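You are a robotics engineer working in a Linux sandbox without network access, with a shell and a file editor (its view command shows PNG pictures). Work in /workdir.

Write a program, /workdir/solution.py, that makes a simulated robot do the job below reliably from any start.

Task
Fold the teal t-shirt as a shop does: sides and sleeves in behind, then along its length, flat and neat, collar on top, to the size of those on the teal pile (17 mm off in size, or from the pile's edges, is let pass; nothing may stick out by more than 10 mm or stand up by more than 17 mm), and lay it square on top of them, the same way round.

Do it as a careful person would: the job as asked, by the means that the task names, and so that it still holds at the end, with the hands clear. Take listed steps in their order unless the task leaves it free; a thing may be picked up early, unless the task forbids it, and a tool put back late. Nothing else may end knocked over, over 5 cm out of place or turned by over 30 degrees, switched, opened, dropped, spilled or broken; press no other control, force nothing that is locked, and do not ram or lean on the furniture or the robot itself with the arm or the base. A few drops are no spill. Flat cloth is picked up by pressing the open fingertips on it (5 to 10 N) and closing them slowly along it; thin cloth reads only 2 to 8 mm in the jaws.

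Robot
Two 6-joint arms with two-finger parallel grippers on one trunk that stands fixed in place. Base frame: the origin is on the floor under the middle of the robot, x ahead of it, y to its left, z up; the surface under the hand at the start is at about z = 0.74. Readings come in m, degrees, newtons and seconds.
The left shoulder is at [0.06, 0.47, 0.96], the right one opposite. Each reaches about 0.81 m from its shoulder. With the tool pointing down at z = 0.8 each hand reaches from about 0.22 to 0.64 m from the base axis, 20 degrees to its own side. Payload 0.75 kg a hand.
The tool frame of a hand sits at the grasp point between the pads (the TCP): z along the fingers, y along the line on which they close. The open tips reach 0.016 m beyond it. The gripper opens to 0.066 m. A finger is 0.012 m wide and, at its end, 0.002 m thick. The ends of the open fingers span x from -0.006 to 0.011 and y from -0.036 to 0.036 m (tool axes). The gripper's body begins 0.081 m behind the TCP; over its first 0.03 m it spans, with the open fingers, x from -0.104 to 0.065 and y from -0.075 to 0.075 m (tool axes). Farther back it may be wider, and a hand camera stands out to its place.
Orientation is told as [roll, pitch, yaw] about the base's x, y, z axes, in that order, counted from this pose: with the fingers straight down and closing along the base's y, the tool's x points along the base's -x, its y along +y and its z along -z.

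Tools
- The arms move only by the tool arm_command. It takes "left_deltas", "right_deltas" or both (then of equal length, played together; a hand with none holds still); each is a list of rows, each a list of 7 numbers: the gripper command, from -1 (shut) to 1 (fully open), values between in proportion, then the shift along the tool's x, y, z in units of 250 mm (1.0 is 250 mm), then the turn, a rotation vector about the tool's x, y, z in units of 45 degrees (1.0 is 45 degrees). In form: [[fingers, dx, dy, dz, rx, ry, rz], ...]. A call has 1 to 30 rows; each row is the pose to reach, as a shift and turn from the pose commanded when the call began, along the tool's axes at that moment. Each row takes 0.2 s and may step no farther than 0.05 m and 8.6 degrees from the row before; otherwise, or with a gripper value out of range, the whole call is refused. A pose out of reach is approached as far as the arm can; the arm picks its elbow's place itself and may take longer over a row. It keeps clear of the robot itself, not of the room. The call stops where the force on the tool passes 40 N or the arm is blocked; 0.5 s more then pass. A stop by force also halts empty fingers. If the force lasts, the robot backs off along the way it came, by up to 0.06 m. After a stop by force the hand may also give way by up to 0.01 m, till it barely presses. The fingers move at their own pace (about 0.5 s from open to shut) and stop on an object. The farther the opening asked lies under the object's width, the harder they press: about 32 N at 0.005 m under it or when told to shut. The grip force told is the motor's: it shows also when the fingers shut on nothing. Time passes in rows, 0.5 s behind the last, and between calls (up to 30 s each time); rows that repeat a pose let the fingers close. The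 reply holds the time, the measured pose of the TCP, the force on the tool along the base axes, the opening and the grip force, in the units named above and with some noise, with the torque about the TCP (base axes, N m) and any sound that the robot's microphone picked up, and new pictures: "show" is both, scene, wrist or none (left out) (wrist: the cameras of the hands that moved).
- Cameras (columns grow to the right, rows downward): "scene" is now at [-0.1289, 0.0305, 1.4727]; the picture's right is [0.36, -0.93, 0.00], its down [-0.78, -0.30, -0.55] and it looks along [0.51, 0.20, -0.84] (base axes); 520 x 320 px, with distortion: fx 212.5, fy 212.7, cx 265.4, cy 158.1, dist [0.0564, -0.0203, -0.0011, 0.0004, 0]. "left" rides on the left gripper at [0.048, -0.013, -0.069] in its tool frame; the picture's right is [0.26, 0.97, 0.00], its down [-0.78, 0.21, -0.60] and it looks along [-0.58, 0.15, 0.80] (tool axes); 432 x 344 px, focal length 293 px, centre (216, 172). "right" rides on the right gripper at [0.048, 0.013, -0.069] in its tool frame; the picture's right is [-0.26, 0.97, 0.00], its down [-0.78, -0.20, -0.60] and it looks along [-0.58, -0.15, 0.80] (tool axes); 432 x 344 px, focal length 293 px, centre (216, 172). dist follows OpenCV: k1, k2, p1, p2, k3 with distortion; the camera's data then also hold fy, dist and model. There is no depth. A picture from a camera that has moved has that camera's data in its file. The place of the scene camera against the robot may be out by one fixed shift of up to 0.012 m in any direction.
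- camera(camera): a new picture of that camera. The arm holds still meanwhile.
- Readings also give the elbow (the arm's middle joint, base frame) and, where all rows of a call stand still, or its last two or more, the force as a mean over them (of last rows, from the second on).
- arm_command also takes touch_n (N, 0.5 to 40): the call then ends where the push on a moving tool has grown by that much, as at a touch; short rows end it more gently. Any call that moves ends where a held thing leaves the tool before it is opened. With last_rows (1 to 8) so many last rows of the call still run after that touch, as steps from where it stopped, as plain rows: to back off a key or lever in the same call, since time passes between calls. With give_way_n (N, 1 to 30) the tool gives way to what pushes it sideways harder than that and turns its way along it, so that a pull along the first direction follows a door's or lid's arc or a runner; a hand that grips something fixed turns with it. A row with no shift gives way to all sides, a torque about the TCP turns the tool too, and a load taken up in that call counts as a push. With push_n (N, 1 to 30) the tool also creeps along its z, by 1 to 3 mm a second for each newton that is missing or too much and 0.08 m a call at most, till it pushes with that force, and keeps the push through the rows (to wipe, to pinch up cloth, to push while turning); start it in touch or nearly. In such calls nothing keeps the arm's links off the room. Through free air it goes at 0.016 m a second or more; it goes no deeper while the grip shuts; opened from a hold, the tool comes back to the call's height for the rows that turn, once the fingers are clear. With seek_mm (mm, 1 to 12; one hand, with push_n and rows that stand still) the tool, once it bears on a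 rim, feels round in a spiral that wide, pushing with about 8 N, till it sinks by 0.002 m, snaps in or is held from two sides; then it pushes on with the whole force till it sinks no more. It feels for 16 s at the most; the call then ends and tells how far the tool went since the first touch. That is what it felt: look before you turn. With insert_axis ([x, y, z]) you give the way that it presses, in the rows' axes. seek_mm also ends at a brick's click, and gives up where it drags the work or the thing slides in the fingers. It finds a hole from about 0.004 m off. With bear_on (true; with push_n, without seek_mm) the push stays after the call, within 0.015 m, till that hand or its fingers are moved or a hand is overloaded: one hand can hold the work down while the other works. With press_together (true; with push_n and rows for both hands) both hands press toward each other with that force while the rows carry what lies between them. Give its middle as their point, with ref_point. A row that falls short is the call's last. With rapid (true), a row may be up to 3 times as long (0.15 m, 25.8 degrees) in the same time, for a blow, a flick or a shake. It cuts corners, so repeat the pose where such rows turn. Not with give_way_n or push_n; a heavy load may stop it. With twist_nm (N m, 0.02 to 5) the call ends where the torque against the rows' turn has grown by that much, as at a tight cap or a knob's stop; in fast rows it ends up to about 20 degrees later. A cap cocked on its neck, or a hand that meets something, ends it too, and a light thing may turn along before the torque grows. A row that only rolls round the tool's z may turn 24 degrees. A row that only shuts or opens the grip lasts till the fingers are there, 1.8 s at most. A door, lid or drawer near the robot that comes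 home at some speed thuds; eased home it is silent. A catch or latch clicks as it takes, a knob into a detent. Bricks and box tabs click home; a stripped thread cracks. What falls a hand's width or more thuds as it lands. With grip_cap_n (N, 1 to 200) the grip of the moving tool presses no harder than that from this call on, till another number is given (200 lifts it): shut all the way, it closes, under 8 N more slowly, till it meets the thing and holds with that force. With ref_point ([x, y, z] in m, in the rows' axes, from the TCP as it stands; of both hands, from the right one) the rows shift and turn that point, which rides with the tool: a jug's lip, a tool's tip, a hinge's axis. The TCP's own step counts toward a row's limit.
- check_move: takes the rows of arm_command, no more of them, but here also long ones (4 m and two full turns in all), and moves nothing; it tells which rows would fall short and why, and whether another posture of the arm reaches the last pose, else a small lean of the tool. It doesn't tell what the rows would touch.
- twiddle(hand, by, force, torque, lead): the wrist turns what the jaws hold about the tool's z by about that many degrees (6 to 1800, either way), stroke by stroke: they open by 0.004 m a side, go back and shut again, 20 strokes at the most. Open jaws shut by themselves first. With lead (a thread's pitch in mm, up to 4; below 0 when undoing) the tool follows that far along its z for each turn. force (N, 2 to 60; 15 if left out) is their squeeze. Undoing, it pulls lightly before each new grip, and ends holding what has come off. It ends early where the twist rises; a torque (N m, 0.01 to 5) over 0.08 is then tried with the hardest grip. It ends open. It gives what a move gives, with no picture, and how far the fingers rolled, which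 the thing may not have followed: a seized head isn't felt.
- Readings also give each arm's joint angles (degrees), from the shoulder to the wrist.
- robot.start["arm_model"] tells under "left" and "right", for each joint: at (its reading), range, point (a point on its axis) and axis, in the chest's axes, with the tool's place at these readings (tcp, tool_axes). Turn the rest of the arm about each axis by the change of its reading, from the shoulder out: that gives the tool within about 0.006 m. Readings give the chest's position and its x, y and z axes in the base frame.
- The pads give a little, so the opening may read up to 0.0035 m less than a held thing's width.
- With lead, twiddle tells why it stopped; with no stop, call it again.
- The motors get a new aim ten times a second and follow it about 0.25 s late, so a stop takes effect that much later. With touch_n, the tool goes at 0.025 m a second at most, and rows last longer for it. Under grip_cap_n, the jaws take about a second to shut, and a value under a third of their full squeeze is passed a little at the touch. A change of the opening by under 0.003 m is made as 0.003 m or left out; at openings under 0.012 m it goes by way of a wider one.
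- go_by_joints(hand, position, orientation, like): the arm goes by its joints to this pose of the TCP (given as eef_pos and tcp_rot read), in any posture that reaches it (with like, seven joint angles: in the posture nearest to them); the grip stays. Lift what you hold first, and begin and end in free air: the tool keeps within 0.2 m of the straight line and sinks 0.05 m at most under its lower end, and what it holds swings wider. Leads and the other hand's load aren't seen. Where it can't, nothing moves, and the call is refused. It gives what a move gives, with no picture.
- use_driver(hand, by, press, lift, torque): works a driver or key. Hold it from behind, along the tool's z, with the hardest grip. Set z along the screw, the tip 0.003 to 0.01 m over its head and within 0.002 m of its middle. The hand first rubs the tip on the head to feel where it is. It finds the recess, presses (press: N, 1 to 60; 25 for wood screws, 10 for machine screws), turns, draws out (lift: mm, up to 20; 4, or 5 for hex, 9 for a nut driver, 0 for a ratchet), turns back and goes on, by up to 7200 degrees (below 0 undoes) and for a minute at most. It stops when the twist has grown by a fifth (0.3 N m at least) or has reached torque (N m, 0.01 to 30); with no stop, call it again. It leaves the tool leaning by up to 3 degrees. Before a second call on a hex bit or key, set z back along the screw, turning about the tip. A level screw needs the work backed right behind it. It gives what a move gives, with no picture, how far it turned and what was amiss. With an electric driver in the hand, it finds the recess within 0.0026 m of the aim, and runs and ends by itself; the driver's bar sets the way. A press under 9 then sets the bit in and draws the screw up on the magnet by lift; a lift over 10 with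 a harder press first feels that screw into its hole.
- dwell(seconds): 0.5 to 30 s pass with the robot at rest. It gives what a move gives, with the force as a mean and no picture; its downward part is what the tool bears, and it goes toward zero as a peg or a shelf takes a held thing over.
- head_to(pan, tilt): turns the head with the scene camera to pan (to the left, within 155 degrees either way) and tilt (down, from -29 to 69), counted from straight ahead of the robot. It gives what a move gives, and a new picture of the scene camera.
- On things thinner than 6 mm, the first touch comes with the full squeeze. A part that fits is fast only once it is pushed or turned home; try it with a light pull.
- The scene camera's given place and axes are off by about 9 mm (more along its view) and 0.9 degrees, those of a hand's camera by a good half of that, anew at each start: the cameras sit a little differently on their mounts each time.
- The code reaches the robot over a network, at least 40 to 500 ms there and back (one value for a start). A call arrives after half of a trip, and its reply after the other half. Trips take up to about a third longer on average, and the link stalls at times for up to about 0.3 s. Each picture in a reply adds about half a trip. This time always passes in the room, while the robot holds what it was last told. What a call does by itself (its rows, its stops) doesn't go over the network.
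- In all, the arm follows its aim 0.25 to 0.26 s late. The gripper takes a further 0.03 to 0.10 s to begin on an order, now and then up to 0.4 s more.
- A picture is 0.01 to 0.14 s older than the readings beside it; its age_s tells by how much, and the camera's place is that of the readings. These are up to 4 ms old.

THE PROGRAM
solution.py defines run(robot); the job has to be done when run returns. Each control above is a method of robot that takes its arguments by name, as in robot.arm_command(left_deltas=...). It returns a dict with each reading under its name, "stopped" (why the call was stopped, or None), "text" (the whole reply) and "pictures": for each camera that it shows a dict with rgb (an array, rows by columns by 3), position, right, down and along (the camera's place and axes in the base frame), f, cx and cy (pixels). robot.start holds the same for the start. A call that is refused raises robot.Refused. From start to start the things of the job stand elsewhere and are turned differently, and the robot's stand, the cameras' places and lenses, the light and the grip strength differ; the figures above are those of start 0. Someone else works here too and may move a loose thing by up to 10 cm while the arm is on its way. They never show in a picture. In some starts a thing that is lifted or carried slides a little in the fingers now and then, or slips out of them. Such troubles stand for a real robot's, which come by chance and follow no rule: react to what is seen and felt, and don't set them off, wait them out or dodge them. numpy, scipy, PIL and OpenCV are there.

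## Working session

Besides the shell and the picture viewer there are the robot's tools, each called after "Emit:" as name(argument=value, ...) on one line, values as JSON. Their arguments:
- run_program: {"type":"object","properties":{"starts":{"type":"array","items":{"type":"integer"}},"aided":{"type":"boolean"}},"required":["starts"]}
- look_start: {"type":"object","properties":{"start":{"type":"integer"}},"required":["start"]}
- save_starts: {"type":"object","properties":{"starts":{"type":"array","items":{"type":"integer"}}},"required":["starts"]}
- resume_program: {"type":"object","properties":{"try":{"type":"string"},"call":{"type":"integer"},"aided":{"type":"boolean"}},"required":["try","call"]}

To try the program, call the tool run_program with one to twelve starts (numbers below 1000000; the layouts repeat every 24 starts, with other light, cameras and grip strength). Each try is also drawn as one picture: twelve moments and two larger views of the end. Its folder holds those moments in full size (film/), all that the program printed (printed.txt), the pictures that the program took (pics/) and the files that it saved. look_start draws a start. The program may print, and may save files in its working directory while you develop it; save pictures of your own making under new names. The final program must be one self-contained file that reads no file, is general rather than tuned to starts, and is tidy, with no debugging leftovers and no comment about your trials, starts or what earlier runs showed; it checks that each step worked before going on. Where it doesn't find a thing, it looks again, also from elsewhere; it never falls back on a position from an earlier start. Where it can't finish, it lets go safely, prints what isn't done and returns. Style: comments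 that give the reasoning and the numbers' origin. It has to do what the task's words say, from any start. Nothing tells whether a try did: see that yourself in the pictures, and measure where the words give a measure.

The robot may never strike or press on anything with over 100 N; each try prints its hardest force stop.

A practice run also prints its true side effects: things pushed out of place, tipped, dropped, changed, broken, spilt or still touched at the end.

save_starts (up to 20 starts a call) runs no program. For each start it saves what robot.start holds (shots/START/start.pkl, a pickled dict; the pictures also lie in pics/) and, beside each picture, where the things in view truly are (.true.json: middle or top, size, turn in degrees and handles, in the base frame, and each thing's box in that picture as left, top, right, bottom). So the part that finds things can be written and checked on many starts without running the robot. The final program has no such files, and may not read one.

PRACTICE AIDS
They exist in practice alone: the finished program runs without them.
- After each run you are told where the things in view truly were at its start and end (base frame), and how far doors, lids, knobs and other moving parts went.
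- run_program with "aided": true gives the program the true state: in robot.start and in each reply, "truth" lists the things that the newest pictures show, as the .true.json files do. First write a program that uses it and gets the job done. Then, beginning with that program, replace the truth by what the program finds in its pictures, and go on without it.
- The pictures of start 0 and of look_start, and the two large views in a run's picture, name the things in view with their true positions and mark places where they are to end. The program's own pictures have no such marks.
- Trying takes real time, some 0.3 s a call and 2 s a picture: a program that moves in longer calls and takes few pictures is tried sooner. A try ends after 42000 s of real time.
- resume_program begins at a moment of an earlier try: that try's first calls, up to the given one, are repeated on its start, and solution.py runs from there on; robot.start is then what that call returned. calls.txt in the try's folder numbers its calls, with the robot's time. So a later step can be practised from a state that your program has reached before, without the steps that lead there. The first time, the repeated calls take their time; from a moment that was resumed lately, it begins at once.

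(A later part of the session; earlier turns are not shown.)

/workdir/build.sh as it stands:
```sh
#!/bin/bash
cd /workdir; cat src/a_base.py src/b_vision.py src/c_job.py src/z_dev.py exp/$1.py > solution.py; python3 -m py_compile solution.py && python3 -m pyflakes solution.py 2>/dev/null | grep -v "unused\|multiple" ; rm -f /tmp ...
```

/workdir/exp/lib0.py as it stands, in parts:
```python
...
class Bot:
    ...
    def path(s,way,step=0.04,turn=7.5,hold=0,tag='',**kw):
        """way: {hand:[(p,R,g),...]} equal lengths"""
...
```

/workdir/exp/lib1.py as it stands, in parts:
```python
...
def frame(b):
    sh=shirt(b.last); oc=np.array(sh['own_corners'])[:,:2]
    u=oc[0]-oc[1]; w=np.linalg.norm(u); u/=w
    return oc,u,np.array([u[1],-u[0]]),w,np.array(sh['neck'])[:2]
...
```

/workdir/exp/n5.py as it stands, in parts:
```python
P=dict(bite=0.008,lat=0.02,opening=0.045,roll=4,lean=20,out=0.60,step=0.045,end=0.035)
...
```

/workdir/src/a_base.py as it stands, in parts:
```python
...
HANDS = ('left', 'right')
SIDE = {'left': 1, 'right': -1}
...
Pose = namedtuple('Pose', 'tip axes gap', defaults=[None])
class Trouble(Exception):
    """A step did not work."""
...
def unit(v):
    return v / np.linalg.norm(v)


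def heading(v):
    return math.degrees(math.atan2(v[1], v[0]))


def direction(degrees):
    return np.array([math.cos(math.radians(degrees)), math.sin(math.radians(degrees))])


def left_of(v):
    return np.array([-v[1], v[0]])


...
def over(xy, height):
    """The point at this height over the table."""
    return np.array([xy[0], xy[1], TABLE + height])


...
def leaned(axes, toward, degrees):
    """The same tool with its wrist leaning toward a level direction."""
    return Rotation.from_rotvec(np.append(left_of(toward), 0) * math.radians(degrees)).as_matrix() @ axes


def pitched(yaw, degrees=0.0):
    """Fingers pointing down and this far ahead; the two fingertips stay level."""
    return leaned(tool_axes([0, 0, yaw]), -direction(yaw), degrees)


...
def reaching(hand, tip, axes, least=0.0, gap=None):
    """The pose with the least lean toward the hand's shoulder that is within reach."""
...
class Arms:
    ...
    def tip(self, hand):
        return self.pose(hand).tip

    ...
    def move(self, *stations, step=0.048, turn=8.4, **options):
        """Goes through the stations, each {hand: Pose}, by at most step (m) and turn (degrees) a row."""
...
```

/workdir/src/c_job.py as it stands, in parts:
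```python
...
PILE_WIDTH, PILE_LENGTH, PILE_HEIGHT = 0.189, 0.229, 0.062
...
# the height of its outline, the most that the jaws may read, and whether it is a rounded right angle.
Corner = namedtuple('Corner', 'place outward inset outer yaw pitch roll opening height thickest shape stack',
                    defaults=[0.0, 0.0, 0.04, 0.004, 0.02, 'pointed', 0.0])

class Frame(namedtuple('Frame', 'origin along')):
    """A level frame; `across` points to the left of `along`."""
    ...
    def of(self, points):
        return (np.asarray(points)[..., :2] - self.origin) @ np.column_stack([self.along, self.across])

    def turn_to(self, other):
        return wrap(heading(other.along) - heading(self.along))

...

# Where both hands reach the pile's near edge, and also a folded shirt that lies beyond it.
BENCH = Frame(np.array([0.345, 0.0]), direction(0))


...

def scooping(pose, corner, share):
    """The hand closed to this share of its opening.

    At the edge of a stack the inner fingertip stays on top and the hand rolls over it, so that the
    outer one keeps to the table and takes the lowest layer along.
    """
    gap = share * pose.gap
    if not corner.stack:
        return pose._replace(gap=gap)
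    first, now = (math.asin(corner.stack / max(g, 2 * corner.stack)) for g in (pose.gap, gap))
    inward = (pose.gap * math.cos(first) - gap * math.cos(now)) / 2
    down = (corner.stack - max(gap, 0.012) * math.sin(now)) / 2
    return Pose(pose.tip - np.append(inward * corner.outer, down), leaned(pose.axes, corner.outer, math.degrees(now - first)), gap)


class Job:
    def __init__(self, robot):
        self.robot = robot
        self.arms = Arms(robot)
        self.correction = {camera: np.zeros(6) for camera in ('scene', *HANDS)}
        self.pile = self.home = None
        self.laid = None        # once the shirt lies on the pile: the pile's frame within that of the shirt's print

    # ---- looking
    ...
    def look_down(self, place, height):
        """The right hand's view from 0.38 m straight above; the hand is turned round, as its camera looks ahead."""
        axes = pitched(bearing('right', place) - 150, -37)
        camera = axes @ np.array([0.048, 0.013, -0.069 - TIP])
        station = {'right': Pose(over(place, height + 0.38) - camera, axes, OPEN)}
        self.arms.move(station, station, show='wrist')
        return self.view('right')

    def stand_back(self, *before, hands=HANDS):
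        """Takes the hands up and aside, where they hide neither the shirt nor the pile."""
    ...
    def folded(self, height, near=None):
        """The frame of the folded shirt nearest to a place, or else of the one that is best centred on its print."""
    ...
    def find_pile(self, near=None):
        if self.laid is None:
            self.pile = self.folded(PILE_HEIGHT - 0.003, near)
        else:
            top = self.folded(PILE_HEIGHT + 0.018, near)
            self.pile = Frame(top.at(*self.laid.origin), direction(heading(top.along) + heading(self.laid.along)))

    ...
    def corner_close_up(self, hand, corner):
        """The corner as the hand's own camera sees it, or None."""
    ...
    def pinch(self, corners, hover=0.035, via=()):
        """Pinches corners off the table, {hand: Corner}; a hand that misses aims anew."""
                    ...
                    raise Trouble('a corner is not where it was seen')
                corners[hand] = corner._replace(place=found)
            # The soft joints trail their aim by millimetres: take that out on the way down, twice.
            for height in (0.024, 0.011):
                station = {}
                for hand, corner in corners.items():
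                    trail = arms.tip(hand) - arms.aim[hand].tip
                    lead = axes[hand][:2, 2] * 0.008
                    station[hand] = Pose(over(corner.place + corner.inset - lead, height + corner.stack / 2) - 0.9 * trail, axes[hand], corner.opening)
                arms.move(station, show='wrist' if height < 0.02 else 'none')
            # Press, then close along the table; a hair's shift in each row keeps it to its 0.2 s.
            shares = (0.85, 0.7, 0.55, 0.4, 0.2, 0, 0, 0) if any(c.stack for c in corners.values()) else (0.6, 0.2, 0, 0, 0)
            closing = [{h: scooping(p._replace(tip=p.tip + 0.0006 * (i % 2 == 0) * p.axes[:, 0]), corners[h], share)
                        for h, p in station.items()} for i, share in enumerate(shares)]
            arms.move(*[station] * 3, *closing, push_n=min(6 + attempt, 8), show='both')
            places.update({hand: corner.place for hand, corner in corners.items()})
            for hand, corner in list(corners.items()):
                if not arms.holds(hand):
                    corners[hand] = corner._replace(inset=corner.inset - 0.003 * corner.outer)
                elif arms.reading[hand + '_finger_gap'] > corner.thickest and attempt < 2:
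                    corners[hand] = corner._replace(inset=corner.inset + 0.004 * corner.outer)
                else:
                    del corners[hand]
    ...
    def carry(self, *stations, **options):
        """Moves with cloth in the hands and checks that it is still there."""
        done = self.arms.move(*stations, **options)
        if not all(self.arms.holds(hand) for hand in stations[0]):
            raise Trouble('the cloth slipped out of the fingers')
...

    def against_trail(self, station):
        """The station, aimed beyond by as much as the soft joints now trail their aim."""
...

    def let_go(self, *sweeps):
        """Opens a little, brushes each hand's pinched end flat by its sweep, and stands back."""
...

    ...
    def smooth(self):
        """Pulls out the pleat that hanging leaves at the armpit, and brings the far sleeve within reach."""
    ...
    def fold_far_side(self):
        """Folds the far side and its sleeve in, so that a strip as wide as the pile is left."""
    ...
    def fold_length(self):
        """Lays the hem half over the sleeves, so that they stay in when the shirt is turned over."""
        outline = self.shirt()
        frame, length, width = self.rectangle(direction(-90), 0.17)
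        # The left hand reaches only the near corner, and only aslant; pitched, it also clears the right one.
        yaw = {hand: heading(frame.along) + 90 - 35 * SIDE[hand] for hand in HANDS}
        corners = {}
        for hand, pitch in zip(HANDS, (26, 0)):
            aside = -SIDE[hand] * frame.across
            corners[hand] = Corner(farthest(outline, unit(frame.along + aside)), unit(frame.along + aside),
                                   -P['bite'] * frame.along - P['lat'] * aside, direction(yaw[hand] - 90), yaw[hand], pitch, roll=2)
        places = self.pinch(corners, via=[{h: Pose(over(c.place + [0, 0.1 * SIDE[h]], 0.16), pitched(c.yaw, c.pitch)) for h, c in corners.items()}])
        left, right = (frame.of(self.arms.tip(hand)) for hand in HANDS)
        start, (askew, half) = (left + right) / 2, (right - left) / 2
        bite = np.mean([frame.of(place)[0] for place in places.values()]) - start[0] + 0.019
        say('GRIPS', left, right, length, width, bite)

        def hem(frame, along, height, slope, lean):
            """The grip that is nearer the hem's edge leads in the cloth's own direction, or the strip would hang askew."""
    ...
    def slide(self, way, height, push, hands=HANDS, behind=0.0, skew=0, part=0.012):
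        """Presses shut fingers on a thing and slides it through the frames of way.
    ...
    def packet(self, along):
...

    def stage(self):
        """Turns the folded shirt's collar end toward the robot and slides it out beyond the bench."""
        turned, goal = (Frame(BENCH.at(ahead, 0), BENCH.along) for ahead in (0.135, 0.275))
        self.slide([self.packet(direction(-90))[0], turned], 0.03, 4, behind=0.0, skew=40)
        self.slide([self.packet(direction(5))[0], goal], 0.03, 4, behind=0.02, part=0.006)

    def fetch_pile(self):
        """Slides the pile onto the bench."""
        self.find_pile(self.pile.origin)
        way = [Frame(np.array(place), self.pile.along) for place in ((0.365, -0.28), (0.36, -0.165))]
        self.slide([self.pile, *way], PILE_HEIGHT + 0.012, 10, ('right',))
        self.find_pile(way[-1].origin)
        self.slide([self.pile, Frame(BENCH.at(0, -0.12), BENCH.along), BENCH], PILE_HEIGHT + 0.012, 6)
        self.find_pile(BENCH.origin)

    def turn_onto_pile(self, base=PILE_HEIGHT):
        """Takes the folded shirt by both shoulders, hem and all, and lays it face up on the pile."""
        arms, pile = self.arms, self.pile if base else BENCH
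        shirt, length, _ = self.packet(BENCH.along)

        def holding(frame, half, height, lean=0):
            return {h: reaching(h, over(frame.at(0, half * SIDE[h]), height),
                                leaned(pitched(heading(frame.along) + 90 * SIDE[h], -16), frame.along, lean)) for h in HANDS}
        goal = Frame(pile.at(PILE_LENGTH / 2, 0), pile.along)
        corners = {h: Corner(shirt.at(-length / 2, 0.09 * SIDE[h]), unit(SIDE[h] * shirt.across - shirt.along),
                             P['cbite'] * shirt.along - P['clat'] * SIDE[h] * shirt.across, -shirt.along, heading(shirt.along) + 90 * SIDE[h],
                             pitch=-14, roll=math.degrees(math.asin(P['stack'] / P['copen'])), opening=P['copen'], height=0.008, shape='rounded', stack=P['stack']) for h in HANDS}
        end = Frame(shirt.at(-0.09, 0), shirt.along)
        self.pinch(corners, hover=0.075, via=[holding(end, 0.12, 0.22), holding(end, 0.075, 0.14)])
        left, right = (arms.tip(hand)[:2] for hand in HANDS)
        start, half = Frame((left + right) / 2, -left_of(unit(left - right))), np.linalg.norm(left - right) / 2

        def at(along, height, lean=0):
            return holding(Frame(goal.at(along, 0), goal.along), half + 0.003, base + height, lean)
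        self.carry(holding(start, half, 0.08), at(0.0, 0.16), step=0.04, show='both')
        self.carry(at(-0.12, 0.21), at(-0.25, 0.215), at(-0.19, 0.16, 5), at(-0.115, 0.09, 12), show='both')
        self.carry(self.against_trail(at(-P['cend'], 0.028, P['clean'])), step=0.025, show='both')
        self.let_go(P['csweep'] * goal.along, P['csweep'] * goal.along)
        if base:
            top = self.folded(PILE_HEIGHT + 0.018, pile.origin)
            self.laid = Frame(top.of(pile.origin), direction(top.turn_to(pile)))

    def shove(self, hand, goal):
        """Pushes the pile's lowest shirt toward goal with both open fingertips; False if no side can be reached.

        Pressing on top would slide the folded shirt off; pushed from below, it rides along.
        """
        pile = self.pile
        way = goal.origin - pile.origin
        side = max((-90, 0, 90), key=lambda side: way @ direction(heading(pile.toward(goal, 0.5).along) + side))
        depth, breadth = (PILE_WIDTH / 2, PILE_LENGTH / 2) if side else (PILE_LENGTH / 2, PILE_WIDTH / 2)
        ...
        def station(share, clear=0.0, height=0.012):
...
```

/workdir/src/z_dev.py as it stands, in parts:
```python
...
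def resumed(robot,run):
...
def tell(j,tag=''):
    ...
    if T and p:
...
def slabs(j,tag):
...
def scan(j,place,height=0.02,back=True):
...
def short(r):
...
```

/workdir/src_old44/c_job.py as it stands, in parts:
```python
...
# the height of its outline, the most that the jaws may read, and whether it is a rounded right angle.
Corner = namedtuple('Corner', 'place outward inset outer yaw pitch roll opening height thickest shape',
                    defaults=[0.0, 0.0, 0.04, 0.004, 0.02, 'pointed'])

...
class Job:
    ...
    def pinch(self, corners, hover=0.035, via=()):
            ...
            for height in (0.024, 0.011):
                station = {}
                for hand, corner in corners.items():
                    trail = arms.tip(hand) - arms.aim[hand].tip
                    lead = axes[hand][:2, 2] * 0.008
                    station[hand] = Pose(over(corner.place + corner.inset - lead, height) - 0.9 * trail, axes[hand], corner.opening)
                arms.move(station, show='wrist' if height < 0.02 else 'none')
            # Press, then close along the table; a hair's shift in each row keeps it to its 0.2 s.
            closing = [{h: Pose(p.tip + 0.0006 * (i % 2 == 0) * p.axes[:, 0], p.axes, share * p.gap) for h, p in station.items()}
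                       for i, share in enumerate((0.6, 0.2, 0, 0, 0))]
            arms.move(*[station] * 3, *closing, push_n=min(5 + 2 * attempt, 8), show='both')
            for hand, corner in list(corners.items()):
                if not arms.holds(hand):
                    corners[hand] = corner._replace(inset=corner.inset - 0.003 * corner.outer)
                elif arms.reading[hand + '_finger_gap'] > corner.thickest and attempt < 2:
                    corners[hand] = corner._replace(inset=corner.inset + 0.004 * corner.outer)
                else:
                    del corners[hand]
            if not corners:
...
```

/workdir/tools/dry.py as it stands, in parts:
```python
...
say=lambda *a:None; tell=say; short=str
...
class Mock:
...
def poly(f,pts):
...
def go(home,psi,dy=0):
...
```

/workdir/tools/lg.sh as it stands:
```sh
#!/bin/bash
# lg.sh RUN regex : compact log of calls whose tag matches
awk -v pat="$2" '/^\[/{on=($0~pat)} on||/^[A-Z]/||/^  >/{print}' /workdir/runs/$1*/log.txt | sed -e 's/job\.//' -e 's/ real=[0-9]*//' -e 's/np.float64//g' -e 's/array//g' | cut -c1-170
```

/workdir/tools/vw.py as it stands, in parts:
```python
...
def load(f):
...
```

```bash
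cd /workdir && tools/lg.sh 062 '.' | head -80; ls runs | tail -30
```

```text
  > rectangle -> F(0.615,-0.002,-3.3) 0.232 0.1905
[1] slide.press both t=170.9  
     left tip [0.5931, 0.0705, 0.7696] [-12.9, -18.3, -0.7] err [4, 6, 0] F [1.2, -0.7, 0.1] gap 0.0  
     right tip [0.5865, -0.0724, 0.7736] [13.6, -15.9, -5.2] err [5, -7, 4] F [0.7, 0.7, 1.2] gap 0.0  
     shirt [[0.517, 0.022, 0.745], [0.516, -0.04, 0.745], [0.603, 0.03, 0.75], [0.601, -0.042, 0.761]] [0.515, -0.002, 0.742] 0.774
[2] slide.press! both t=175.5  
     left tip [0.3644, 0.0628, 0.7503] [-16.8, -12.2, 3.1] err [29, -8, -20] F [3.7, -2.7, 11.1] gap 0.0  
     right tip [0.3674, -0.0633, 0.7477] [17.0, -12.5, -2.9] err [32, 8, -22] F [3.7, 1.9, 10.8] gap 0.0  
     shirt [[0.293, 0.008, 0.745], [0.297, -0.039, 0.745], [0.379, 0.027, 0.75], [0.38, -0.039, 0.757]] [0.294, -0.006, 0.742] 0.778
[3] slide.press.stand_back both t=178.9  
     left tip [0.295, 0.442, 1.1146] [0.2, -21.9, -20.9] err [-5, -8, -5] F [-0.1, -1.8, -2.8] gap 0.0656  
     right tip [0.2969, -0.4435, 1.1125] [-0.2, -22.2, 21.0] err [-3, 7, -8] F [-0.7, 0.7, -1.2] gap 0.066  
     shirt [[0.282, 0.013, 0.745], [0.286, -0.043, 0.745], [0.369, 0.029, 0.749], [0.37, -0.042, 0.759]] [0.283, -0.007, 0.742] 0.774
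[4] look_down right t=182.7  
     right tip [0.3412, 0.0144, 1.0207] [-2.1, 34.1, -93.1] err [-11, 1, -23] F [-0.6, -2.2, -1.8] gap 0.066  
     shirt [[0.282, 0.013, 0.745], [0.286, -0.043, 0.745], [0.369, 0.029, 0.749], [0.37, -0.042, 0.759]] [0.283, -0.007, 0.742] 0.774
[5] stand_back both t=186.5  
     left tip [0.2957, 0.4426, 1.1167] [0.3, -22.2, -20.9] err [-4, -7, -3] F [0.1, -0.2, -1.2] gap 0.0656  
     right tip [0.2984, -0.4441, 1.1165] [-0.7, -23.0, 21.4] err [-2, 6, -4] F [1.1, 0.4, 0.6] gap 0.066  
     shirt [[0.282, 0.013, 0.745], [0.286, -0.043, 0.745], [0.369, 0.029, 0.749], [0.37, -0.042, 0.759]] [0.283, -0.007, 0.742] 0.774
  > rectangle -> F(0.381,-0.001,-0.0) 0.23 0.1886
[6] flip.pinch both t=190.7  
     left tip [0.4636, 0.068, 0.8088] [5.7, 12.2, 90.9] err [-16, -1, -13] F [0.6, -1.1, 0.2] gap 0.0656  
     right tip [0.4663, -0.071, 0.8058] [-5.6, 12.1, -90.7] err [-14, 0, -16] F [0.0, 0.0, -0.1] gap 0.066  
     shirt [[0.282, 0.013, 0.745], [0.286, -0.043, 0.745], [0.369, 0.029, 0.749], [0.37, -0.042, 0.759]] [0.283, -0.007, 0.742] 0.774
  > corner_close_up left [0.488, 0.0888] -> [0.488  0.0948]
  > corner_close_up right [0.488, -0.0912] -> [ 0.491  -0.1042]
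[7] flip.pinch both t=191.9  
     left tip [0.4731, 0.0778, 0.756] [6.8, 11.6, 91.0] err [-22, 0, -20] F [-2.9, 2.3, 0.6] gap 0.0452  
     right tip [0.4794, -0.0876, 0.7616] [-6.0, 11.9, -90.5] err [-17, -1, -17] F [-1.4, -0.4, 0.5] gap 0.0448  
     shirt [[0.284, 0.017, 0.745], [0.286, -0.043, 0.745], [0.37, 0.031, 0.749], [0.371, -0.041, 0.76]] [0.284, -0.005, 0.742] 0.771
[8] flip.pinch both t=192.6  
     left tip [0.477, 0.0752, 0.7496] [6.6, 11.8, 90.8] err [-24, -1, -19] F [-4.1, 2.2, 1.9] gap 0.0452  
     right tip [0.4797, -0.0874, 0.7467] [-6.4, 11.6, -90.6] err [-19, -2, -20] F [-3.2, -2.2, 0.8] gap 0.045  
     shirt [[0.286, 0.021, 0.745], [0.286, -0.042, 0.745], [0.372, 0.032, 0.749], [0.372, -0.04, 0.76]] [0.285, -0.003, 0.742] 0.772
[9] flip.pinch! both t=195.7  
     left tip [0.4809, 0.0726, 0.7494] [6.3, 12.6, 90.6] err [-20, -3, -20] F [-4.1, 2.5, 6.2] gap 0.0076  
     right tip [0.4833, -0.0822, 0.7431] [-5.6, 12.7, -90.4] err [-15, 2, -23] F [-1.3, -2.1, 6.0] gap 0.0062  
     shirt [[0.304, 0.027, 0.745], [0.303, -0.045, 0.746], [0.386, 0.032, 0.75], [0.386, -0.04, 0.761]] [0.3, -0.002, 0.742] 0.774
[10] flip.carry both t=198.4  
     left tip [0.5951, 0.0801, 0.9982] [-22.2, 27.1, 82.1] err [-5, 1, -12] F [-4.1, 1.9, -1.9] gap 0.007  
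     right tip [0.594, -0.077, 0.9974] [21.9, 26.9, -82.0] err [-6, 2, -13] F [-3.6, -2.1, -1.7] gap 0.006  
     shirt [[0.598, 0.034, 0.817], [0.604, -0.066, 0.809], [0.611, 0.03, 0.89], [0.607, -0.03, 0.873]] [0.646, -0.003, 0.807] 1.022
[11] flip.carry both t=200.6  
     left tip [0.4199, 0.0826, 0.806] [-14.3, 10.5, 79.3] err [0, 3, -14] F [1.9, -2.8, -0.3] gap 0.007  
     right tip [0.4173, -0.0824, 0.8032] [14.0, 10.6, -79.3] err [-3, -3, -17] F [2.3, 2.5, -2.0] gap 0.006  
     shirt [[0.54, 0.042, 0.745], [0.518, -0.08, 0.742], [0.505, 0.034, 0.762], [0.505, -0.03, 0.754]] [0.579, -0.003, 0.742] 0.824
[12] flip.carry both t=202.1  
     left tip [0.3628, 0.0814, 0.7658] [-19.6, 8.9, 76.4] err [3, 5, -11] F [1.8, -2.9, -1.7] gap 0.007  
     right tip [0.3622, -0.0812, 0.764] [18.8, 8.7, -76.2] err [0, -5, -15] F [1.8, 1.3, 0.5] gap 0.006  
     shirt [[0.515, 0.049, 0.746], [0.51, -0.082, 0.743], [0.467, 0.036, 0.757], [0.478, -0.029, 0.748]] [0.546, 0.003, 0.742] 0.784
[13] flip.let_go.stand_back both t=211.3  
     left tip [0.2971, 0.4497, 1.111] [-0.7, -24.5, -19.4] err [-3, 0, -9] F [-0.2, -1.2, -1.3] gap 0.066  
     right tip [0.2974, -0.4492, 1.1099] [0.5, -24.3, 19.7] err [-3, 1, -10] F [0.2, 0.1, -1.1] gap 0.066  
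     shirt [[0.515, 0.049, 0.745], [0.51, -0.082, 0.742], [0.467, 0.036, 0.756], [0.479, -0.029, 0.748]] [0.546, 0.003, 0.742] 0.78
[14] look_down right t=215.3  
     right tip [0.4372, 0.0135, 1.0327] [-0.3, 35.5, -99.6] err [-2, -1, -11] F [-2.3, -3.0, -0.8] gap 0.066  
     shirt [[0.515, 0.049, 0.745], [0.51, -0.082, 0.742], [0.467, 0.036, 0.756], [0.479, -0.029, 0.748]] [0.546, 0.003, 0.742] 0.78
044_start0
044_start1
044_start10
044_start11
044_start12
044_start13
044_start2
044_start4
044_start6
044_start7
044_start8
044_start9
045_start4
046_start7
047_start4
048_start7
049_start4
050_start4
051_start4
052_start7
053_start7
054_start7
055_start7
056_start4
057_start7
058_start7
059_start7
060_start7
061_start7
062_start7
```

```bash
cd /workdir && cp -r src src_old62 && python3 - <<'E'
import re
p='src/c_job.py'; s=open(p).read()
# drop the scooping pinch
a=s.index('def scooping('); b=s.index('class Job:')
s=s[:a]+s[b:]
s=s.replace("thickest shape stack',\n                    defaults=[0.0, 0.0, 0.04, 0.004, 0.02, 'pointed', 0.0])","thickest shape',\n                    defaults=[0.0, 0.0, 0.04, 0.004, 0.02, 'pointed'])")
s=s.replace("height + corner.stack / 2)","height)")
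a=s.index("            shares = (0.85"); b=s.index("            arms.move(*[station] * 3, *closing")
s=s[:a]+"""            closing = [{h: Pose(p.tip + 0.0006 * (i % 2 == 0) * p.axes[:, 0], p.axes, share * p.gap) for h, p in station.items()}
                       for i, share in enumerate((0.6, 0.2, 0, 0, 0))]
"""+s[b:]
s=s.replace("yaw[hand], pitch, roll=2)","yaw[hand], pitch, roll=P['hemroll'])")
s=s.replace("""# Where both hands reach the pile's near edge, and also a folded shirt that lies beyond it.
BENCH = Frame(np.array([0.345, 0.0]), direction(0))
""","""# Side by side where both hands reach them: the folded shirt before it is turned over, and the pile.
STAGE = Frame(np.array([0.355, 0.085]), direction(4))
BENCH = Frame(np.array([0.4, -0.185]), direction(10))
""")
a=s.index('    def stage(self):'); b=s.index('    def shove(self')
s=s[:a]+'''    def stage(self):
        """Turns the folded shirt's collar end toward the robot; it lags the fingers by about 11 degrees."""
        goal = Frame(STAGE.origin, direction(heading(STAGE.along) + 11))
        self.slide([self.packet(direction(-90))[0], goal], 0.03, 4, skew=40)

    def fetch_pile(self):
        """Slides the pile onto the bench: one hand brings it within reach of both, and both turn it."""
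        self.find_pile(self.pile.origin)
        way = [Frame(place, self.pile.along) for place in (BENCH.origin - [0, 0.1], BENCH.origin)]
        self.slide([self.pile, *way], PILE_HEIGHT + 0.012, 10, ('right',))
        self.find_pile(BENCH.origin)
        if abs(self.pile.turn_to(BENCH)) > 8 or np.linalg.norm(self.pile.origin - BENCH.origin) > 0.025:
            self.slide([self.pile, BENCH], PILE_HEIGHT + 0.012, 6, part=0.006)
            self.find_pile(BENCH.origin)

    def turn_onto_pile(self):
        """Takes the folded shirt by both ends of its crease, lets it hang and lays it face up on the pile."""
        arms, pile = self.arms, self.pile
        shirt, length, _ = self.packet(STAGE.along)

        def holding(frame, along, half, height, lean=0):
            yaw = heading(frame.along)
            return {h: reaching(h, over(frame.at(along, half * SIDE[h]), height),
                                leaned(pitched(yaw + (90 - lean / 2) * SIDE[h], -14), -frame.along, lean)) for h in HANDS}

        def crease_ends(frame, along, height):
            outward = np.sign(along) * frame.along
            return {h: Corner(frame.at(along, 0.09 * SIDE[h]), unit(SIDE[h] * frame.across + outward),
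                              -0.008 * outward - 0.02 * SIDE[h] * frame.across, outward, heading(frame.along) + 90 * SIDE[h],
                              pitch=-14, roll=4, opening=0.045, height=height, shape='rounded') for h in HANDS}
        # The pile's corners are looked at from where the hands will let go, so the arms' own errors cancel.
        arms.move(holding(pile, -0.1, 0.12, 0.22), *[holding(pile, -0.1, 0.075, 0.125)] * 2, show='wrist')
        ends = [self.corner_close_up(hand, corner) for hand, corner in crease_ends(pile, -PILE_LENGTH / 2, 0.052).items()]
        if any(end is None for end in ends):
            raise Trouble('the pile is not where it was seen')
        goal = Frame((ends[0] + ends[1]) / 2, pile.along)
        say('GOAL', short(goal), short(Frame(pile.at(-PILE_LENGTH / 2, 0), pile.along)))
        self.pinch(crease_ends(shirt, length / 2 - 0.008, 0.015), hover=0.075,
                   via=[holding(pile, -0.05, 0.075, 0.17), holding(shirt, 0.1, 0.075, 0.16)])
        left, right = (arms.tip(hand)[:2] for hand in HANDS)
        start, half = Frame((left + right) / 2, -left_of(unit(left - right))), np.linalg.norm(left - right) / 2

        def at(along, height, lean=0):
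            return holding(goal, P['end'] + along, half + 0.002, PILE_HEIGHT + height, lean)
        self.carry(holding(start, 0, half, 0.08), holding(start, 0.01, half + 0.002, 0.3), at(P['out'], 0.255), step=0.04, show='both')
        tell(self, 'hang')
        self.carry(at(P['out'] - 0.015, 0.21, 4), at(0.16, 0.15, 8), at(0.06, 0.08, 12), step=0.04, show='both')
        tell(self, 'mid')
        self.carry(self.against_trail(at(0, 0.024, P['lean'])), step=0.025, show='both')
        tell(self, 'down')
        self.let_go(-0.02 * goal.along, -0.02 * goal.along)
        tell(self, 'laid')
        top = self.folded(PILE_HEIGHT + 0.018, pile.origin)
        self.laid = Frame(top.of(pile.origin), direction(top.turn_to(pile)))

'''+s[b:]
open(p,'w').write(s)
E
cat tools/dry.py | head -60
```

```text
# dry run of the later steps with made-up perception; flags joint limits and hand-hand clearance
import sys; sys.path.insert(0,'tools')
exec(open('tools/core.py').read())
import inspect,re,os
exec(re.match(r'P=.*',open(f'exp/{sys.argv[1]}.py').read()).group(0))
say=lambda *a:None; tell=say; short=str
if len(sys.argv)>2:
  for s,L in logs('043',[0]):
    for t,r,c in L[-3:]+L[5:7]:
        for h in HANDS: p=pose_of(r,h); print(np.round(posture(h,p.tip,p.axes),2),r[h+'_joint angles'])
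def cloud(p):
    pts=[(x,y,z) for x in (-0.104,-0.05,0,0.065) for y in (-0.075,0,0.075) for z in (-0.081,-0.111) if not (abs(y)>0 and x<-0.06)]+[(0.065,0,-0.056)]+[(0,0,z) for z in (-0.15,-0.2)]
    return p.tip-TIP*p.axes[:,2]+np.array(pts)@p.axes.T
def inside(q,p):
    l=(q-(p.tip-TIP*p.axes[:,2]))@p.axes
    d=np.maximum(np.maximum(np.array([-0.05,-0.075,-0.2])-l,l-np.array([0.065,0.075,-0.081])),0); return np.linalg.norm(d,axis=1).min()
class Mock:
    def __init__(s):
        s.start=dict(pickle.load(open('shots/0/start.pkl','rb'))); s.r=dict(s.start); s.worst={}
    def arm_command(s,show=None,**kw):
        f=inspect.currentframe().f_back; rows=f.f_locals['rows']; first,last=f.f_locals['first'],f.f_locals['last']; names=[]
        while f.f_back: names.append(f.f_code.co_name); f=f.f_back
        tag='.'.join(n for n in names[::-1] if n not in('move','go'))
        w=s.worst.setdefault(tag,dict(slack=1,j7=0,bend=180,gap=1,near=1,low=1))
        now={h:pose_of(s.r,h) for h in HANDS}
        for i in range(first+1,last+1):
            for h in rows:
                p=rows[h][i]; now[h]=p; sp,d,b,t=posture(h,p.tip,p.axes)
                w['slack']=min(w['slack'],slack(h,p.tip,p.axes)); w['j7']=max(w['j7'],abs(t)); w['bend']=min(w['bend'],b)
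                w['near']=min(w['near'],np.linalg.norm((p.tip-SHOULDER[h])[:2])); w['low']=min(w['low'],cloud(p)[:,2].min()-TABLE)
            g=min(inside(cloud(now['left']),now['right']),inside(cloud(now['right']),now['left'])); w['gap']=min(w['gap'],g)
            if os.environ.get('V') and re.search(os.environ['V'],tag) and s.v and i%2==0: print(tag[-14:],*[f"{h[0]} {np.round(now[h].tip,3)} z{np.round(now[h].axes[:2,2],2)} {np.round(posture(h,now[h].tip,now[h].axes)[2:])}" for h in HANDS],round(g,3))
        for h in rows:
            p=rows[h][last]; s.r[h+'_eef_pos']=p.tip-TIP*p.axes[:,2]; s.r[h+'_tcp_rot']=Rotation.from_matrix(p.axes@np.diag([-1.,1,-1])).as_euler('xyz',degrees=True)
            s.r[h+'_finger_gap']=max(p.gap,0.003)
        s.r.update(stopped=None,text=''); return dict(s.r)
def poly(f,pts):
    pts=np.array([f.at(*p) for p in pts]); return np.concatenate([np.linspace(a,b,int(np.linalg.norm(a-b)/0.002)+1) for a,b in zip(pts,np.roll(pts,-1,0))])
def go(home,psi,dy=0):
    j=Job(M); j.pile=j.home=home; j.stand_back(); j.corner_close_up=lambda h,c:c.place
    f=Frame(np.array([0.335,0.13+dy]),direction(psi))
    out=[poly(f,[(0,0.05),(0.03,0.16),(0.095,0.245),(0.17,0.2),(0.15,0.1625),(0.44,0.1625),(0.44,-0.095),(0.02,-0.095),(0,-0.05)])]
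    j.shirt=lambda *a:out[0]
    st={'pile':home,'pkg':None}
    def slide(way,height,*a,**k):
        st['pile' if height>0.05 else 'pkg']=way[-1]; return Job.slide(j,way,height,*a,**k)
    j.slide=slide
    def folded(height,near=None):
        if height<0.03: return Frame(st['pkg'].at(0.015,0),st['pkg'].along)
        fr=inspect.currentframe().f_back.f_back
        if 'end' in fr.f_locals and fr.f_code.co_name=='shove': st['pile']=fr.f_locals['end']
        return st['pile']
    j.folded=folded
    j.make_room(); j.fold_far_side()
    out[0]=poly(f,[(0,0.05),(0.02,0.09),(0.44,0.075),(0.44,-0.095),(0.02,-0.095),(0,-0.05)])
    carry=j.carry
    def c2(*a,**k):
        carry(*a,**k); out[0]=poly(f,[(0.05,0.09),(0.24-P['back'],0.075),(0.24-P['back'],-0.095),(0.05,-0.095)])
    j.carry=c2; st['pkg']=j.fold_length(); j.carry=carry
    j.stage(st['pkg'].origin); j.fetch_pile(); j.tow_onto_pile()
```

```bash
cd /workdir && cat > exp/p1.py <<'E'
P=dict(span=0.315,span2=0.315,cuff=0.006,pull=0.025,fold=0.0875,hemfold=0.07,flean=16,fcuff=0.006,fhigh=0.022,fsweep=0.035,bite=0.010,lat=0.014,lpitch=26,back=0.195,short=0.028,sweep=0.03,hemroll=7,end=0.018,out=0.225,lean=15)
def job(robot):
    j,s,t=resumed(robot,'044'); say('variant',s,P); j.home=j.pile
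    j.stand_back()
    j.smooth(); j.fold_far_side()
    j.fold_length(); j.stage(); j.look_down(STAGE.origin,0.02); j.stand_back()
    j.fetch_pile(); slabs(j,'fetched'); j.turn_onto_pile(); slabs(j,'laid'); scan(j,j.pile.origin,0.08)
E
cat > tools/dry5.py <<'E'
import sys; sys.path.insert(0,'tools')
src=open('tools/dry.py').read()
exec(src[:src.index('def go(')].replace("len(sys.argv)>2","False"))
HALF=[(0,0.05),(0.03,0.16),(0.095,0.245),(0.17,0.2),(0.15,0.1625),(0.44,0.1625),(0.44,-0.095),(0.02,-0.095),(0,-0.05)]
STRIP=[(0,0.05),(0.02,0.09),(0.44,0.075),(0.44,-0.095),(0.02,-0.095),(0,-0.05)]
PKG=[(0,0.05),(0.02,0.09),(0.225,0.09),(0.225,-0.095),(0.02,-0.095),(0,-0.05)]
M=Mock(); M.v=True
for home in (Frame(np.array([0.35,-0.5]),direction(33)),Frame(np.array([0.58,-0.6]),direction(-33))):
    j=Job(M); j.pile=j.home=home; j.stand_back(); j.corner_close_up=lambda h,c:c.place
    out=[None]; pile=[home]; j.shirt=lambda *a:out[0]; j.folded=lambda *a:pile[0]
    out[0]=poly(Frame(np.array([0.4,0.17]),direction(-88)),HALF); j.smooth()
    out[0]=poly(Frame(np.array([0.365,0.35]),direction(-90)),HALF); j.fold_far_side()
    out[0]=poly(Frame(np.array([0.365,0.345]),direction(-90)),STRIP)
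    carry=j.carry
    def c2(*a,**k): carry(*a,**k); out[0]=poly(Frame(np.array([0.365,0.1]),direction(-90)),PKG)
    j.carry=c2; j.fold_length(); j.carry=carry
    def slide(way,h,*a,**k):
        if h<0.05: out[0]=poly(Frame(STAGE.at(-0.112,0),STAGE.along),PKG)
        else: pile[0]=way[-1]
        return Job.slide(j,way,h,*a,**k)
    j.slide=slide; j.stage(); j.fetch_pile(); j.turn_onto_pile()
    M.v=False
for t,w in M.worst.items(): print(f'{t:50s}',{k:round(float(v),3) for k,v in w.items()})
E
python3 tools/dry5.py p1; V='turn_onto_pile($|.carry)' python3 tools/dry5.py p1 | head -50
```

```text
stand_back                                         {'slack': 0.031, 'j7': 55.676, 'bend': 81.649, 'gap': 0.233, 'near': 0.241, 'low': 0.37}
smooth.press                                       {'slack': 0.018, 'j7': 22.354, 'bend': 36.811, 'gap': 0.152, 'near': 0.256, 'low': 0.086}
smooth.press.stand_back                            {'slack': 0.023, 'j7': 23.41, 'bend': 44.485, 'gap': 0.177, 'near': 0.241, 'low': 0.131}
fold_far_side.pinch                                {'slack': 0.002, 'j7': 124.97, 'bend': 63.02, 'gap': 0.197, 'near': 0.26, 'low': 0.081}
fold_far_side.carry                                {'slack': 0.004, 'j7': 156.437, 'bend': 21.816, 'gap': 0.161, 'near': 0.323, 'low': 0.082}
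fold_far_side.let_go.stand_back                    {'slack': 0.03, 'j7': 159.206, 'bend': 21.398, 'gap': 0.168, 'near': 0.237, 'low': 0.083}
fold_length.pinch                                  {'slack': 0.015, 'j7': 56.459, 'bend': 45.309, 'gap': 0.028, 'near': 0.245, 'low': 0.047}
fold_length.c2.carry                               {'slack': 0.005, 'j7': 63.817, 'bend': 23.314, 'gap': 0.008, 'near': 0.458, 'low': 0.068}
fold_length.let_go.stand_back                      {'slack': 0.004, 'j7': 66.126, 'bend': 20.443, 'gap': 0.0, 'near': 0.241, 'low': 0.069}
stage.slide.slide.press                            {'slack': 0.013, 'j7': 110.766, 'bend': 18.578, 'gap': 0.013, 'near': 0.247, 'low': 0.078}
stage.slide.slide.press.stand_back                 {'slack': 0.017, 'j7': 110.766, 'bend': 26.524, 'gap': 0.035, 'near': 0.241, 'low': 0.123}
fetch_pile.slide.slide.press                       {'slack': 0.004, 'j7': 96.103, 'bend': 23.766, 'gap': 0.021, 'near': 0.247, 'low': 0.101}
fetch_pile.slide.slide.press.stand_back            {'slack': 0.008, 'j7': 72.971, 'bend': 34.682, 'gap': 0.046, 'near': 0.241, 'low': 0.169}
turn_onto_pile                                     {'slack': 0.007, 'j7': 167.618, 'bend': 48.912, 'gap': 0.071, 'near': 0.243, 'low': 0.19}
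turn_onto_pile.pinch                               {'slack': 0.003, 'j7': 165.083, 'bend': 47.179, 'gap': 0.07, 'near': 0.342, 'low': 0.062}
turn_onto_pile.carry                               {'slack': 0.004, 'j7': 166.152, 'bend': 24.366, 'gap': 0.05, 'near': 0.324, 'low': 0.106}
turn_onto_pile.let_go.stand_back                   {'slack': 0.009, 'j7': 168.267, 'bend': 24.129, 'gap': 0.05, 'near': 0.241, 'low': 0.149}
turn_onto_pile l [0.297 0.38  1.098] z[ 0.35 -0.11] [ 79. -19.] r [ 0.303 -0.434  1.098] z[0.34 0.11] [81. -2.] 0.679
turn_onto_pile l [0.295 0.309 1.077] z[ 0.3  -0.09] [ 78. -53.] r [ 0.306 -0.417  1.077] z[0.28 0.09] [80. 18.] 0.572
turn_onto_pile l [0.292 0.238 1.055] z[ 0.24 -0.08] [ 77. -80.] r [ 0.309 -0.4    1.055] z[0.21 0.08] [79. 35.] 0.464
turn_onto_pile l [0.289 0.167 1.034] z[ 0.18 -0.09] [  76. -102.] r [ 0.312 -0.383  1.034] z[0.15 0.09] [78. 50.] 0.371
turn_onto_pile l [0.287 0.095 1.013] z[ 0.13 -0.12] [  76. -121.] r [ 0.315 -0.365  1.013] z[0.08 0.12] [77. 64.] 0.293
turn_onto_pile l [0.284 0.024 0.992] z[ 0.09 -0.16] [  76. -140.] r [ 0.318 -0.347  0.992] z[0.02 0.16] [74. 77.] 0.23
turn_onto_pile l [ 0.282 -0.048  0.971] z[ 0.05 -0.21] [  79. -158.] r [ 0.321 -0.33   0.97 ] z[-0.02  0.21] [71. 89.] 0.181
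turn_onto_pile l [ 0.283 -0.099  0.928] z[ 0.05 -0.25] [  78. -167.] r [ 0.32  -0.306  0.928] z[-0.04  0.24] [63. 96.] 0.128
turn_onto_pile l [ 0.288 -0.129  0.865] z[ 0.05 -0.27] [  73. -168.] r [ 0.315 -0.276  0.865] z[-0.04  0.24] [49. 97.] 0.071
nto_pile.carry l [0.448 0.16  0.82 ] z[ 0.02 -0.24] [  51. -120.] r [0.458 0.017 0.82 ] z[-0.02  0.24] [ 77. 132.] 0.063
nto_pile.carry l [0.451 0.161 0.893] z[ 0.02 -0.24] [  62. -122.] r [0.461 0.017 0.893] z[0.05 0.33] [ 73. 131.] 0.07
nto_pile.carry l [0.454 0.162 0.967] z[ 0.02 -0.24] [  74. -125.] r [0.464 0.016 0.966] z[0.12 0.41] [ 72. 130.] 0.078
nto_pile.carry l [0.457 0.163 1.04 ] z[ 0.02 -0.24] [  88. -127.] r [0.468 0.016 1.04 ] z[0.19 0.49] [ 74. 130.] 0.087
nto_pile.carry l [0.474 0.09  1.044] z[ 0.14 -0.4 ] [  76. -131.] r [ 0.488 -0.056  1.045] z[0.14 0.43] [ 79. 122.] 0.101
nto_pile.carry l [0.49  0.018 1.049] z[ 0.26 -0.54] [  63. -135.] r [ 0.509 -0.128  1.05 ] z[0.09 0.37] [ 87. 114.] 0.109
nto_pile.carry l [ 0.506 -0.054  1.054] z[ 0.37 -0.65] [  50. -139.] r [ 0.529 -0.2    1.054] z[0.04 0.3 ] [ 96. 107.] 0.119
nto_pile.carry l [ 0.499 -0.093  1.012] z[ 0.39 -0.6 ] [  53. -146.] r [ 0.525 -0.238  1.012] z[0.02 0.25] [89. 99.] 0.109
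nto_pile.carry l [ 0.45  -0.101  0.952] z[ 0.33 -0.48] [  58. -151.] r [ 0.475 -0.247  0.952] z[0.07 0.26] [67. 94.] 0.093
nto_pile.carry l [ 0.4   -0.11   0.917] z[ 0.29 -0.37] [  63. -156.] r [ 0.426 -0.255  0.917] z[0.1  0.26] [55. 91.] 0.081
nto_pile.carry l [ 0.351 -0.119  0.882] z[ 0.25 -0.27] [  71. -160.] r [ 0.377 -0.264  0.882] z[0.13 0.27] [43. 90.] 0.062
nto_pile.carry l [ 0.322 -0.124  0.854] z[ 0.25 -0.23] [  68. -163.] r [ 0.347 -0.269  0.854] z[0.15 0.27] [34. 88.] 0.056
nto_pile.carry l [ 0.292 -0.129  0.826] z[ 0.26 -0.2 ] [  67. -166.] r [ 0.318 -0.275  0.826] z[0.18 0.27] [24. 85.] 0.05
stand_back                                         {'slack': 0.031, 'j7': 55.676, 'bend': 81.649, 'gap': 0.233, 'near': 0.241, 'low': 0.37}
smooth.press                                       {'slack': 0.018, 'j7': 22.354, 'bend': 36.811, 'gap': 0.152, 'near': 0.256, 'low': 0.086}
smooth.press.stand_back                            {'slack': 0.023, 'j7': 23.41, 'bend': 44.485, 'gap': 0.177, 'near': 0.241, 'low': 0.131}
fold_far_side.pinch                                {'slack': 0.002, 'j7': 124.97, 'bend': 63.02, 'gap': 0.197, 'near': 0.26, 'low': 0.081}
fold_far_side.carry                                {'slack': 0.004, 'j7': 156.437, 'bend': 21.816, 'gap': 0.161, 'near': 0.323, 'low': 0.082}
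fold_far_side.let_go.stand_back                    {'slack': 0.03, 'j7': 159.206, 'bend': 21.398, 'gap': 0.168, 'near': 0.237, 'low': 0.083}
fold_length.pinch                                  {'slack': 0.015, 'j7': 56.459, 'bend': 45.309, 'gap': 0.028, 'near': 0.245, 'low': 0.047}
fold_length.c2.carry                               {'slack': 0.005, 'j7': 63.817, 'bend': 23.314, 'gap': 0.008, 'near': 0.458, 'low': 0.068}
fold_length.let_go.stand_back                      {'slack': 0.004, 'j7': 66.126, 'bend': 20.443, 'gap': 0.0, 'near': 0.241, 'low': 0.069}
stage.slide.slide.press                            {'slack': 0.013, 'j7': 110.766, 'bend': 18.578, 'gap': 0.013, 'near': 0.247, 'low': 0.078}
stage.slide.slide.press.stand_back                 {'slack': 0.017, 'j7': 110.766, 'bend': 26.524, 'gap': 0.035, 'near': 0.241, 'low': 0.123}
fetch_pile.slide.slide.press                       {'slack': 0.004, 'j7': 96.103, 'bend': 23.766, 'gap': 0.021, 'near': 0.247, 'low': 0.101}
fetch_pile.slide.slide.press.stand_back            {'slack': 0.008, 'j7': 72.971, 'bend': 34.682, 'gap': 0.046, 'near': 0.241, 'low': 0.169}
turn_onto_pile                                     {'slack': 0.007, 'j7': 167.618, 'bend': 48.912, 'gap': 0.071, 'near': 0.243, 'low': 0.19}
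turn_onto_pile.pinch                               {'slack': 0.003, 'j7': 165.083, 'bend': 47.179, 'gap': 0.07, 'near': 0.342, 'low': 0.062}
turn_onto_pile.carry                               {'slack': 0.004, 'j7': 166.152, 'bend': 24.366, 'gap': 0.05, 'near': 0.324, 'low': 0.106}
turn_onto_pile.let_go.stand_back                   {'slack': 0.009, 'j7': 168.267, 'bend': 24.129, 'gap': 0.05, 'near': 0.241, 'low': 0.149}
```

```bash
cd /workdir && python3 -c "
import pickle; s=pickle.load(open('shots/0/start.pkl','rb')); m=s['arm_model']['left']; print([ (j['range']) for j in m['joints']] if 'joints' in m else m)" | cut -c1-600; sed -i 's/BENCH = Frame(np.array(\[0.4, -0.185\]), direction(10))/BENCH = Frame(np.array([0.4, -0.18]), direction(2))/' src/c_job.py; python3 tools/dry5.py p1 | tail -6; ./build.sh p1
```

```text
{'at': [39.73, 4.21, 0.0, 87.62, -0.01, 89.41, 39.59], 'range': [[-175.0, 175.0], [-104.0, 70.0], [0.0, 0.0], [2.0, 178.0], [-175.0, 175.0], [-105.0, 126.0], [-175.0, 175.0]], 'point': [[0.06, 0.47, -0.048], [0.06, 0.47, 0.0], [0.06, 0.47, 0.0], [0.1226, 0.418, 0.2948], [0.2763, 0.2902, 0.2884], [0.3532, 0.2263, 0.2852], [0.3515, 0.2278, 0.1805]], 'axis': [[0.0, 0.0, -1.0], [0.6391, 0.7691, 0.0], [0.0, 0.0, 0.0], [0.6391, 0.7691, 0.0], [-0.7687, 0.6388, 0.0319], [0.6391, 0.7691, 0.0002], [0.0165, -0.0139, 0.9998]], 'slides': [False, False, False, False, False, False, False], 'tcp': [0.35, 0.22
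fetch_pile.slide.slide.press                       {'slack': 0.004, 'j7': 95.91, 'bend': 24.011, 'gap': 0.021, 'near': 0.247, 'low': 0.104}
fetch_pile.slide.slide.press.stand_back            {'slack': 0.008, 'j7': 73.462, 'bend': 34.252, 'gap': 0.046, 'near': 0.241, 'low': 0.168}
turn_onto_pile                                     {'slack': 0.012, 'j7': 156.997, 'bend': 45.613, 'gap': 0.069, 'near': 0.242, 'low': 0.194}
turn_onto_pile.pinch                               {'slack': 0.003, 'j7': 154.685, 'bend': 47.179, 'gap': 0.07, 'near': 0.342, 'low': 0.062}
turn_onto_pile.carry                               {'slack': 0.004, 'j7': 156.26, 'bend': 21.765, 'gap': 0.05, 'near': 0.325, 'low': 0.106}
turn_onto_pile.let_go.stand_back                   {'slack': 0.016, 'j7': 158.62, 'bend': 21.735, 'gap': 0.05, 'near': 0.241, 'low': 0.149}
```

Emit:
resume_program(try="044_start7", call=26, aided=true)

```text
start 7: the program ran to its end; ended at 230 s after 53 calls; force stops 1, the hardest at 50 N; side effects: tee pile was pushed out of place; picture: runs/063_start7/film.png
truly, at the start (base frame, m): teal t-shirt middle [0.464, -0.069, 0.768], its own corners (two of the hem, then the upper outer ends) [[0.412, -0.03, 0.742], [0.407, -0.121, 0.742], [0.425, -0.158, 0.741], [0.454, 0.023, 0.741]], the middle of its top edge [0.549, -0.125, 0.742], 20% lying open; folded teal t-shirt middle [0.427, -0.647, 0.792], turned -112.0 degrees; folded teal t-shirt middle [0.426, -0.655, 0.771], turned -110.0 degrees; folded teal t-shirt middle [0.433, -0.649, 0.75], turned -113.0 degrees
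truly, at the end (base frame, m): teal t-shirt middle [0.393, -0.187, 0.816], its own corners (two of the hem, then the upper outer ends) [[0.468, -0.145, 0.81], [0.447, -0.267, 0.81], [0.452, -0.18, 0.818], [0.438, -0.226, 0.809]], the middle of its top edge [0.511, -0.197, 0.791], 31% lying open; folded teal t-shirt middle [0.39, -0.192, 0.792], turned -95.0 degrees; folded teal t-shirt middle [0.394, -0.2, 0.771], turned -95.0 degrees
```

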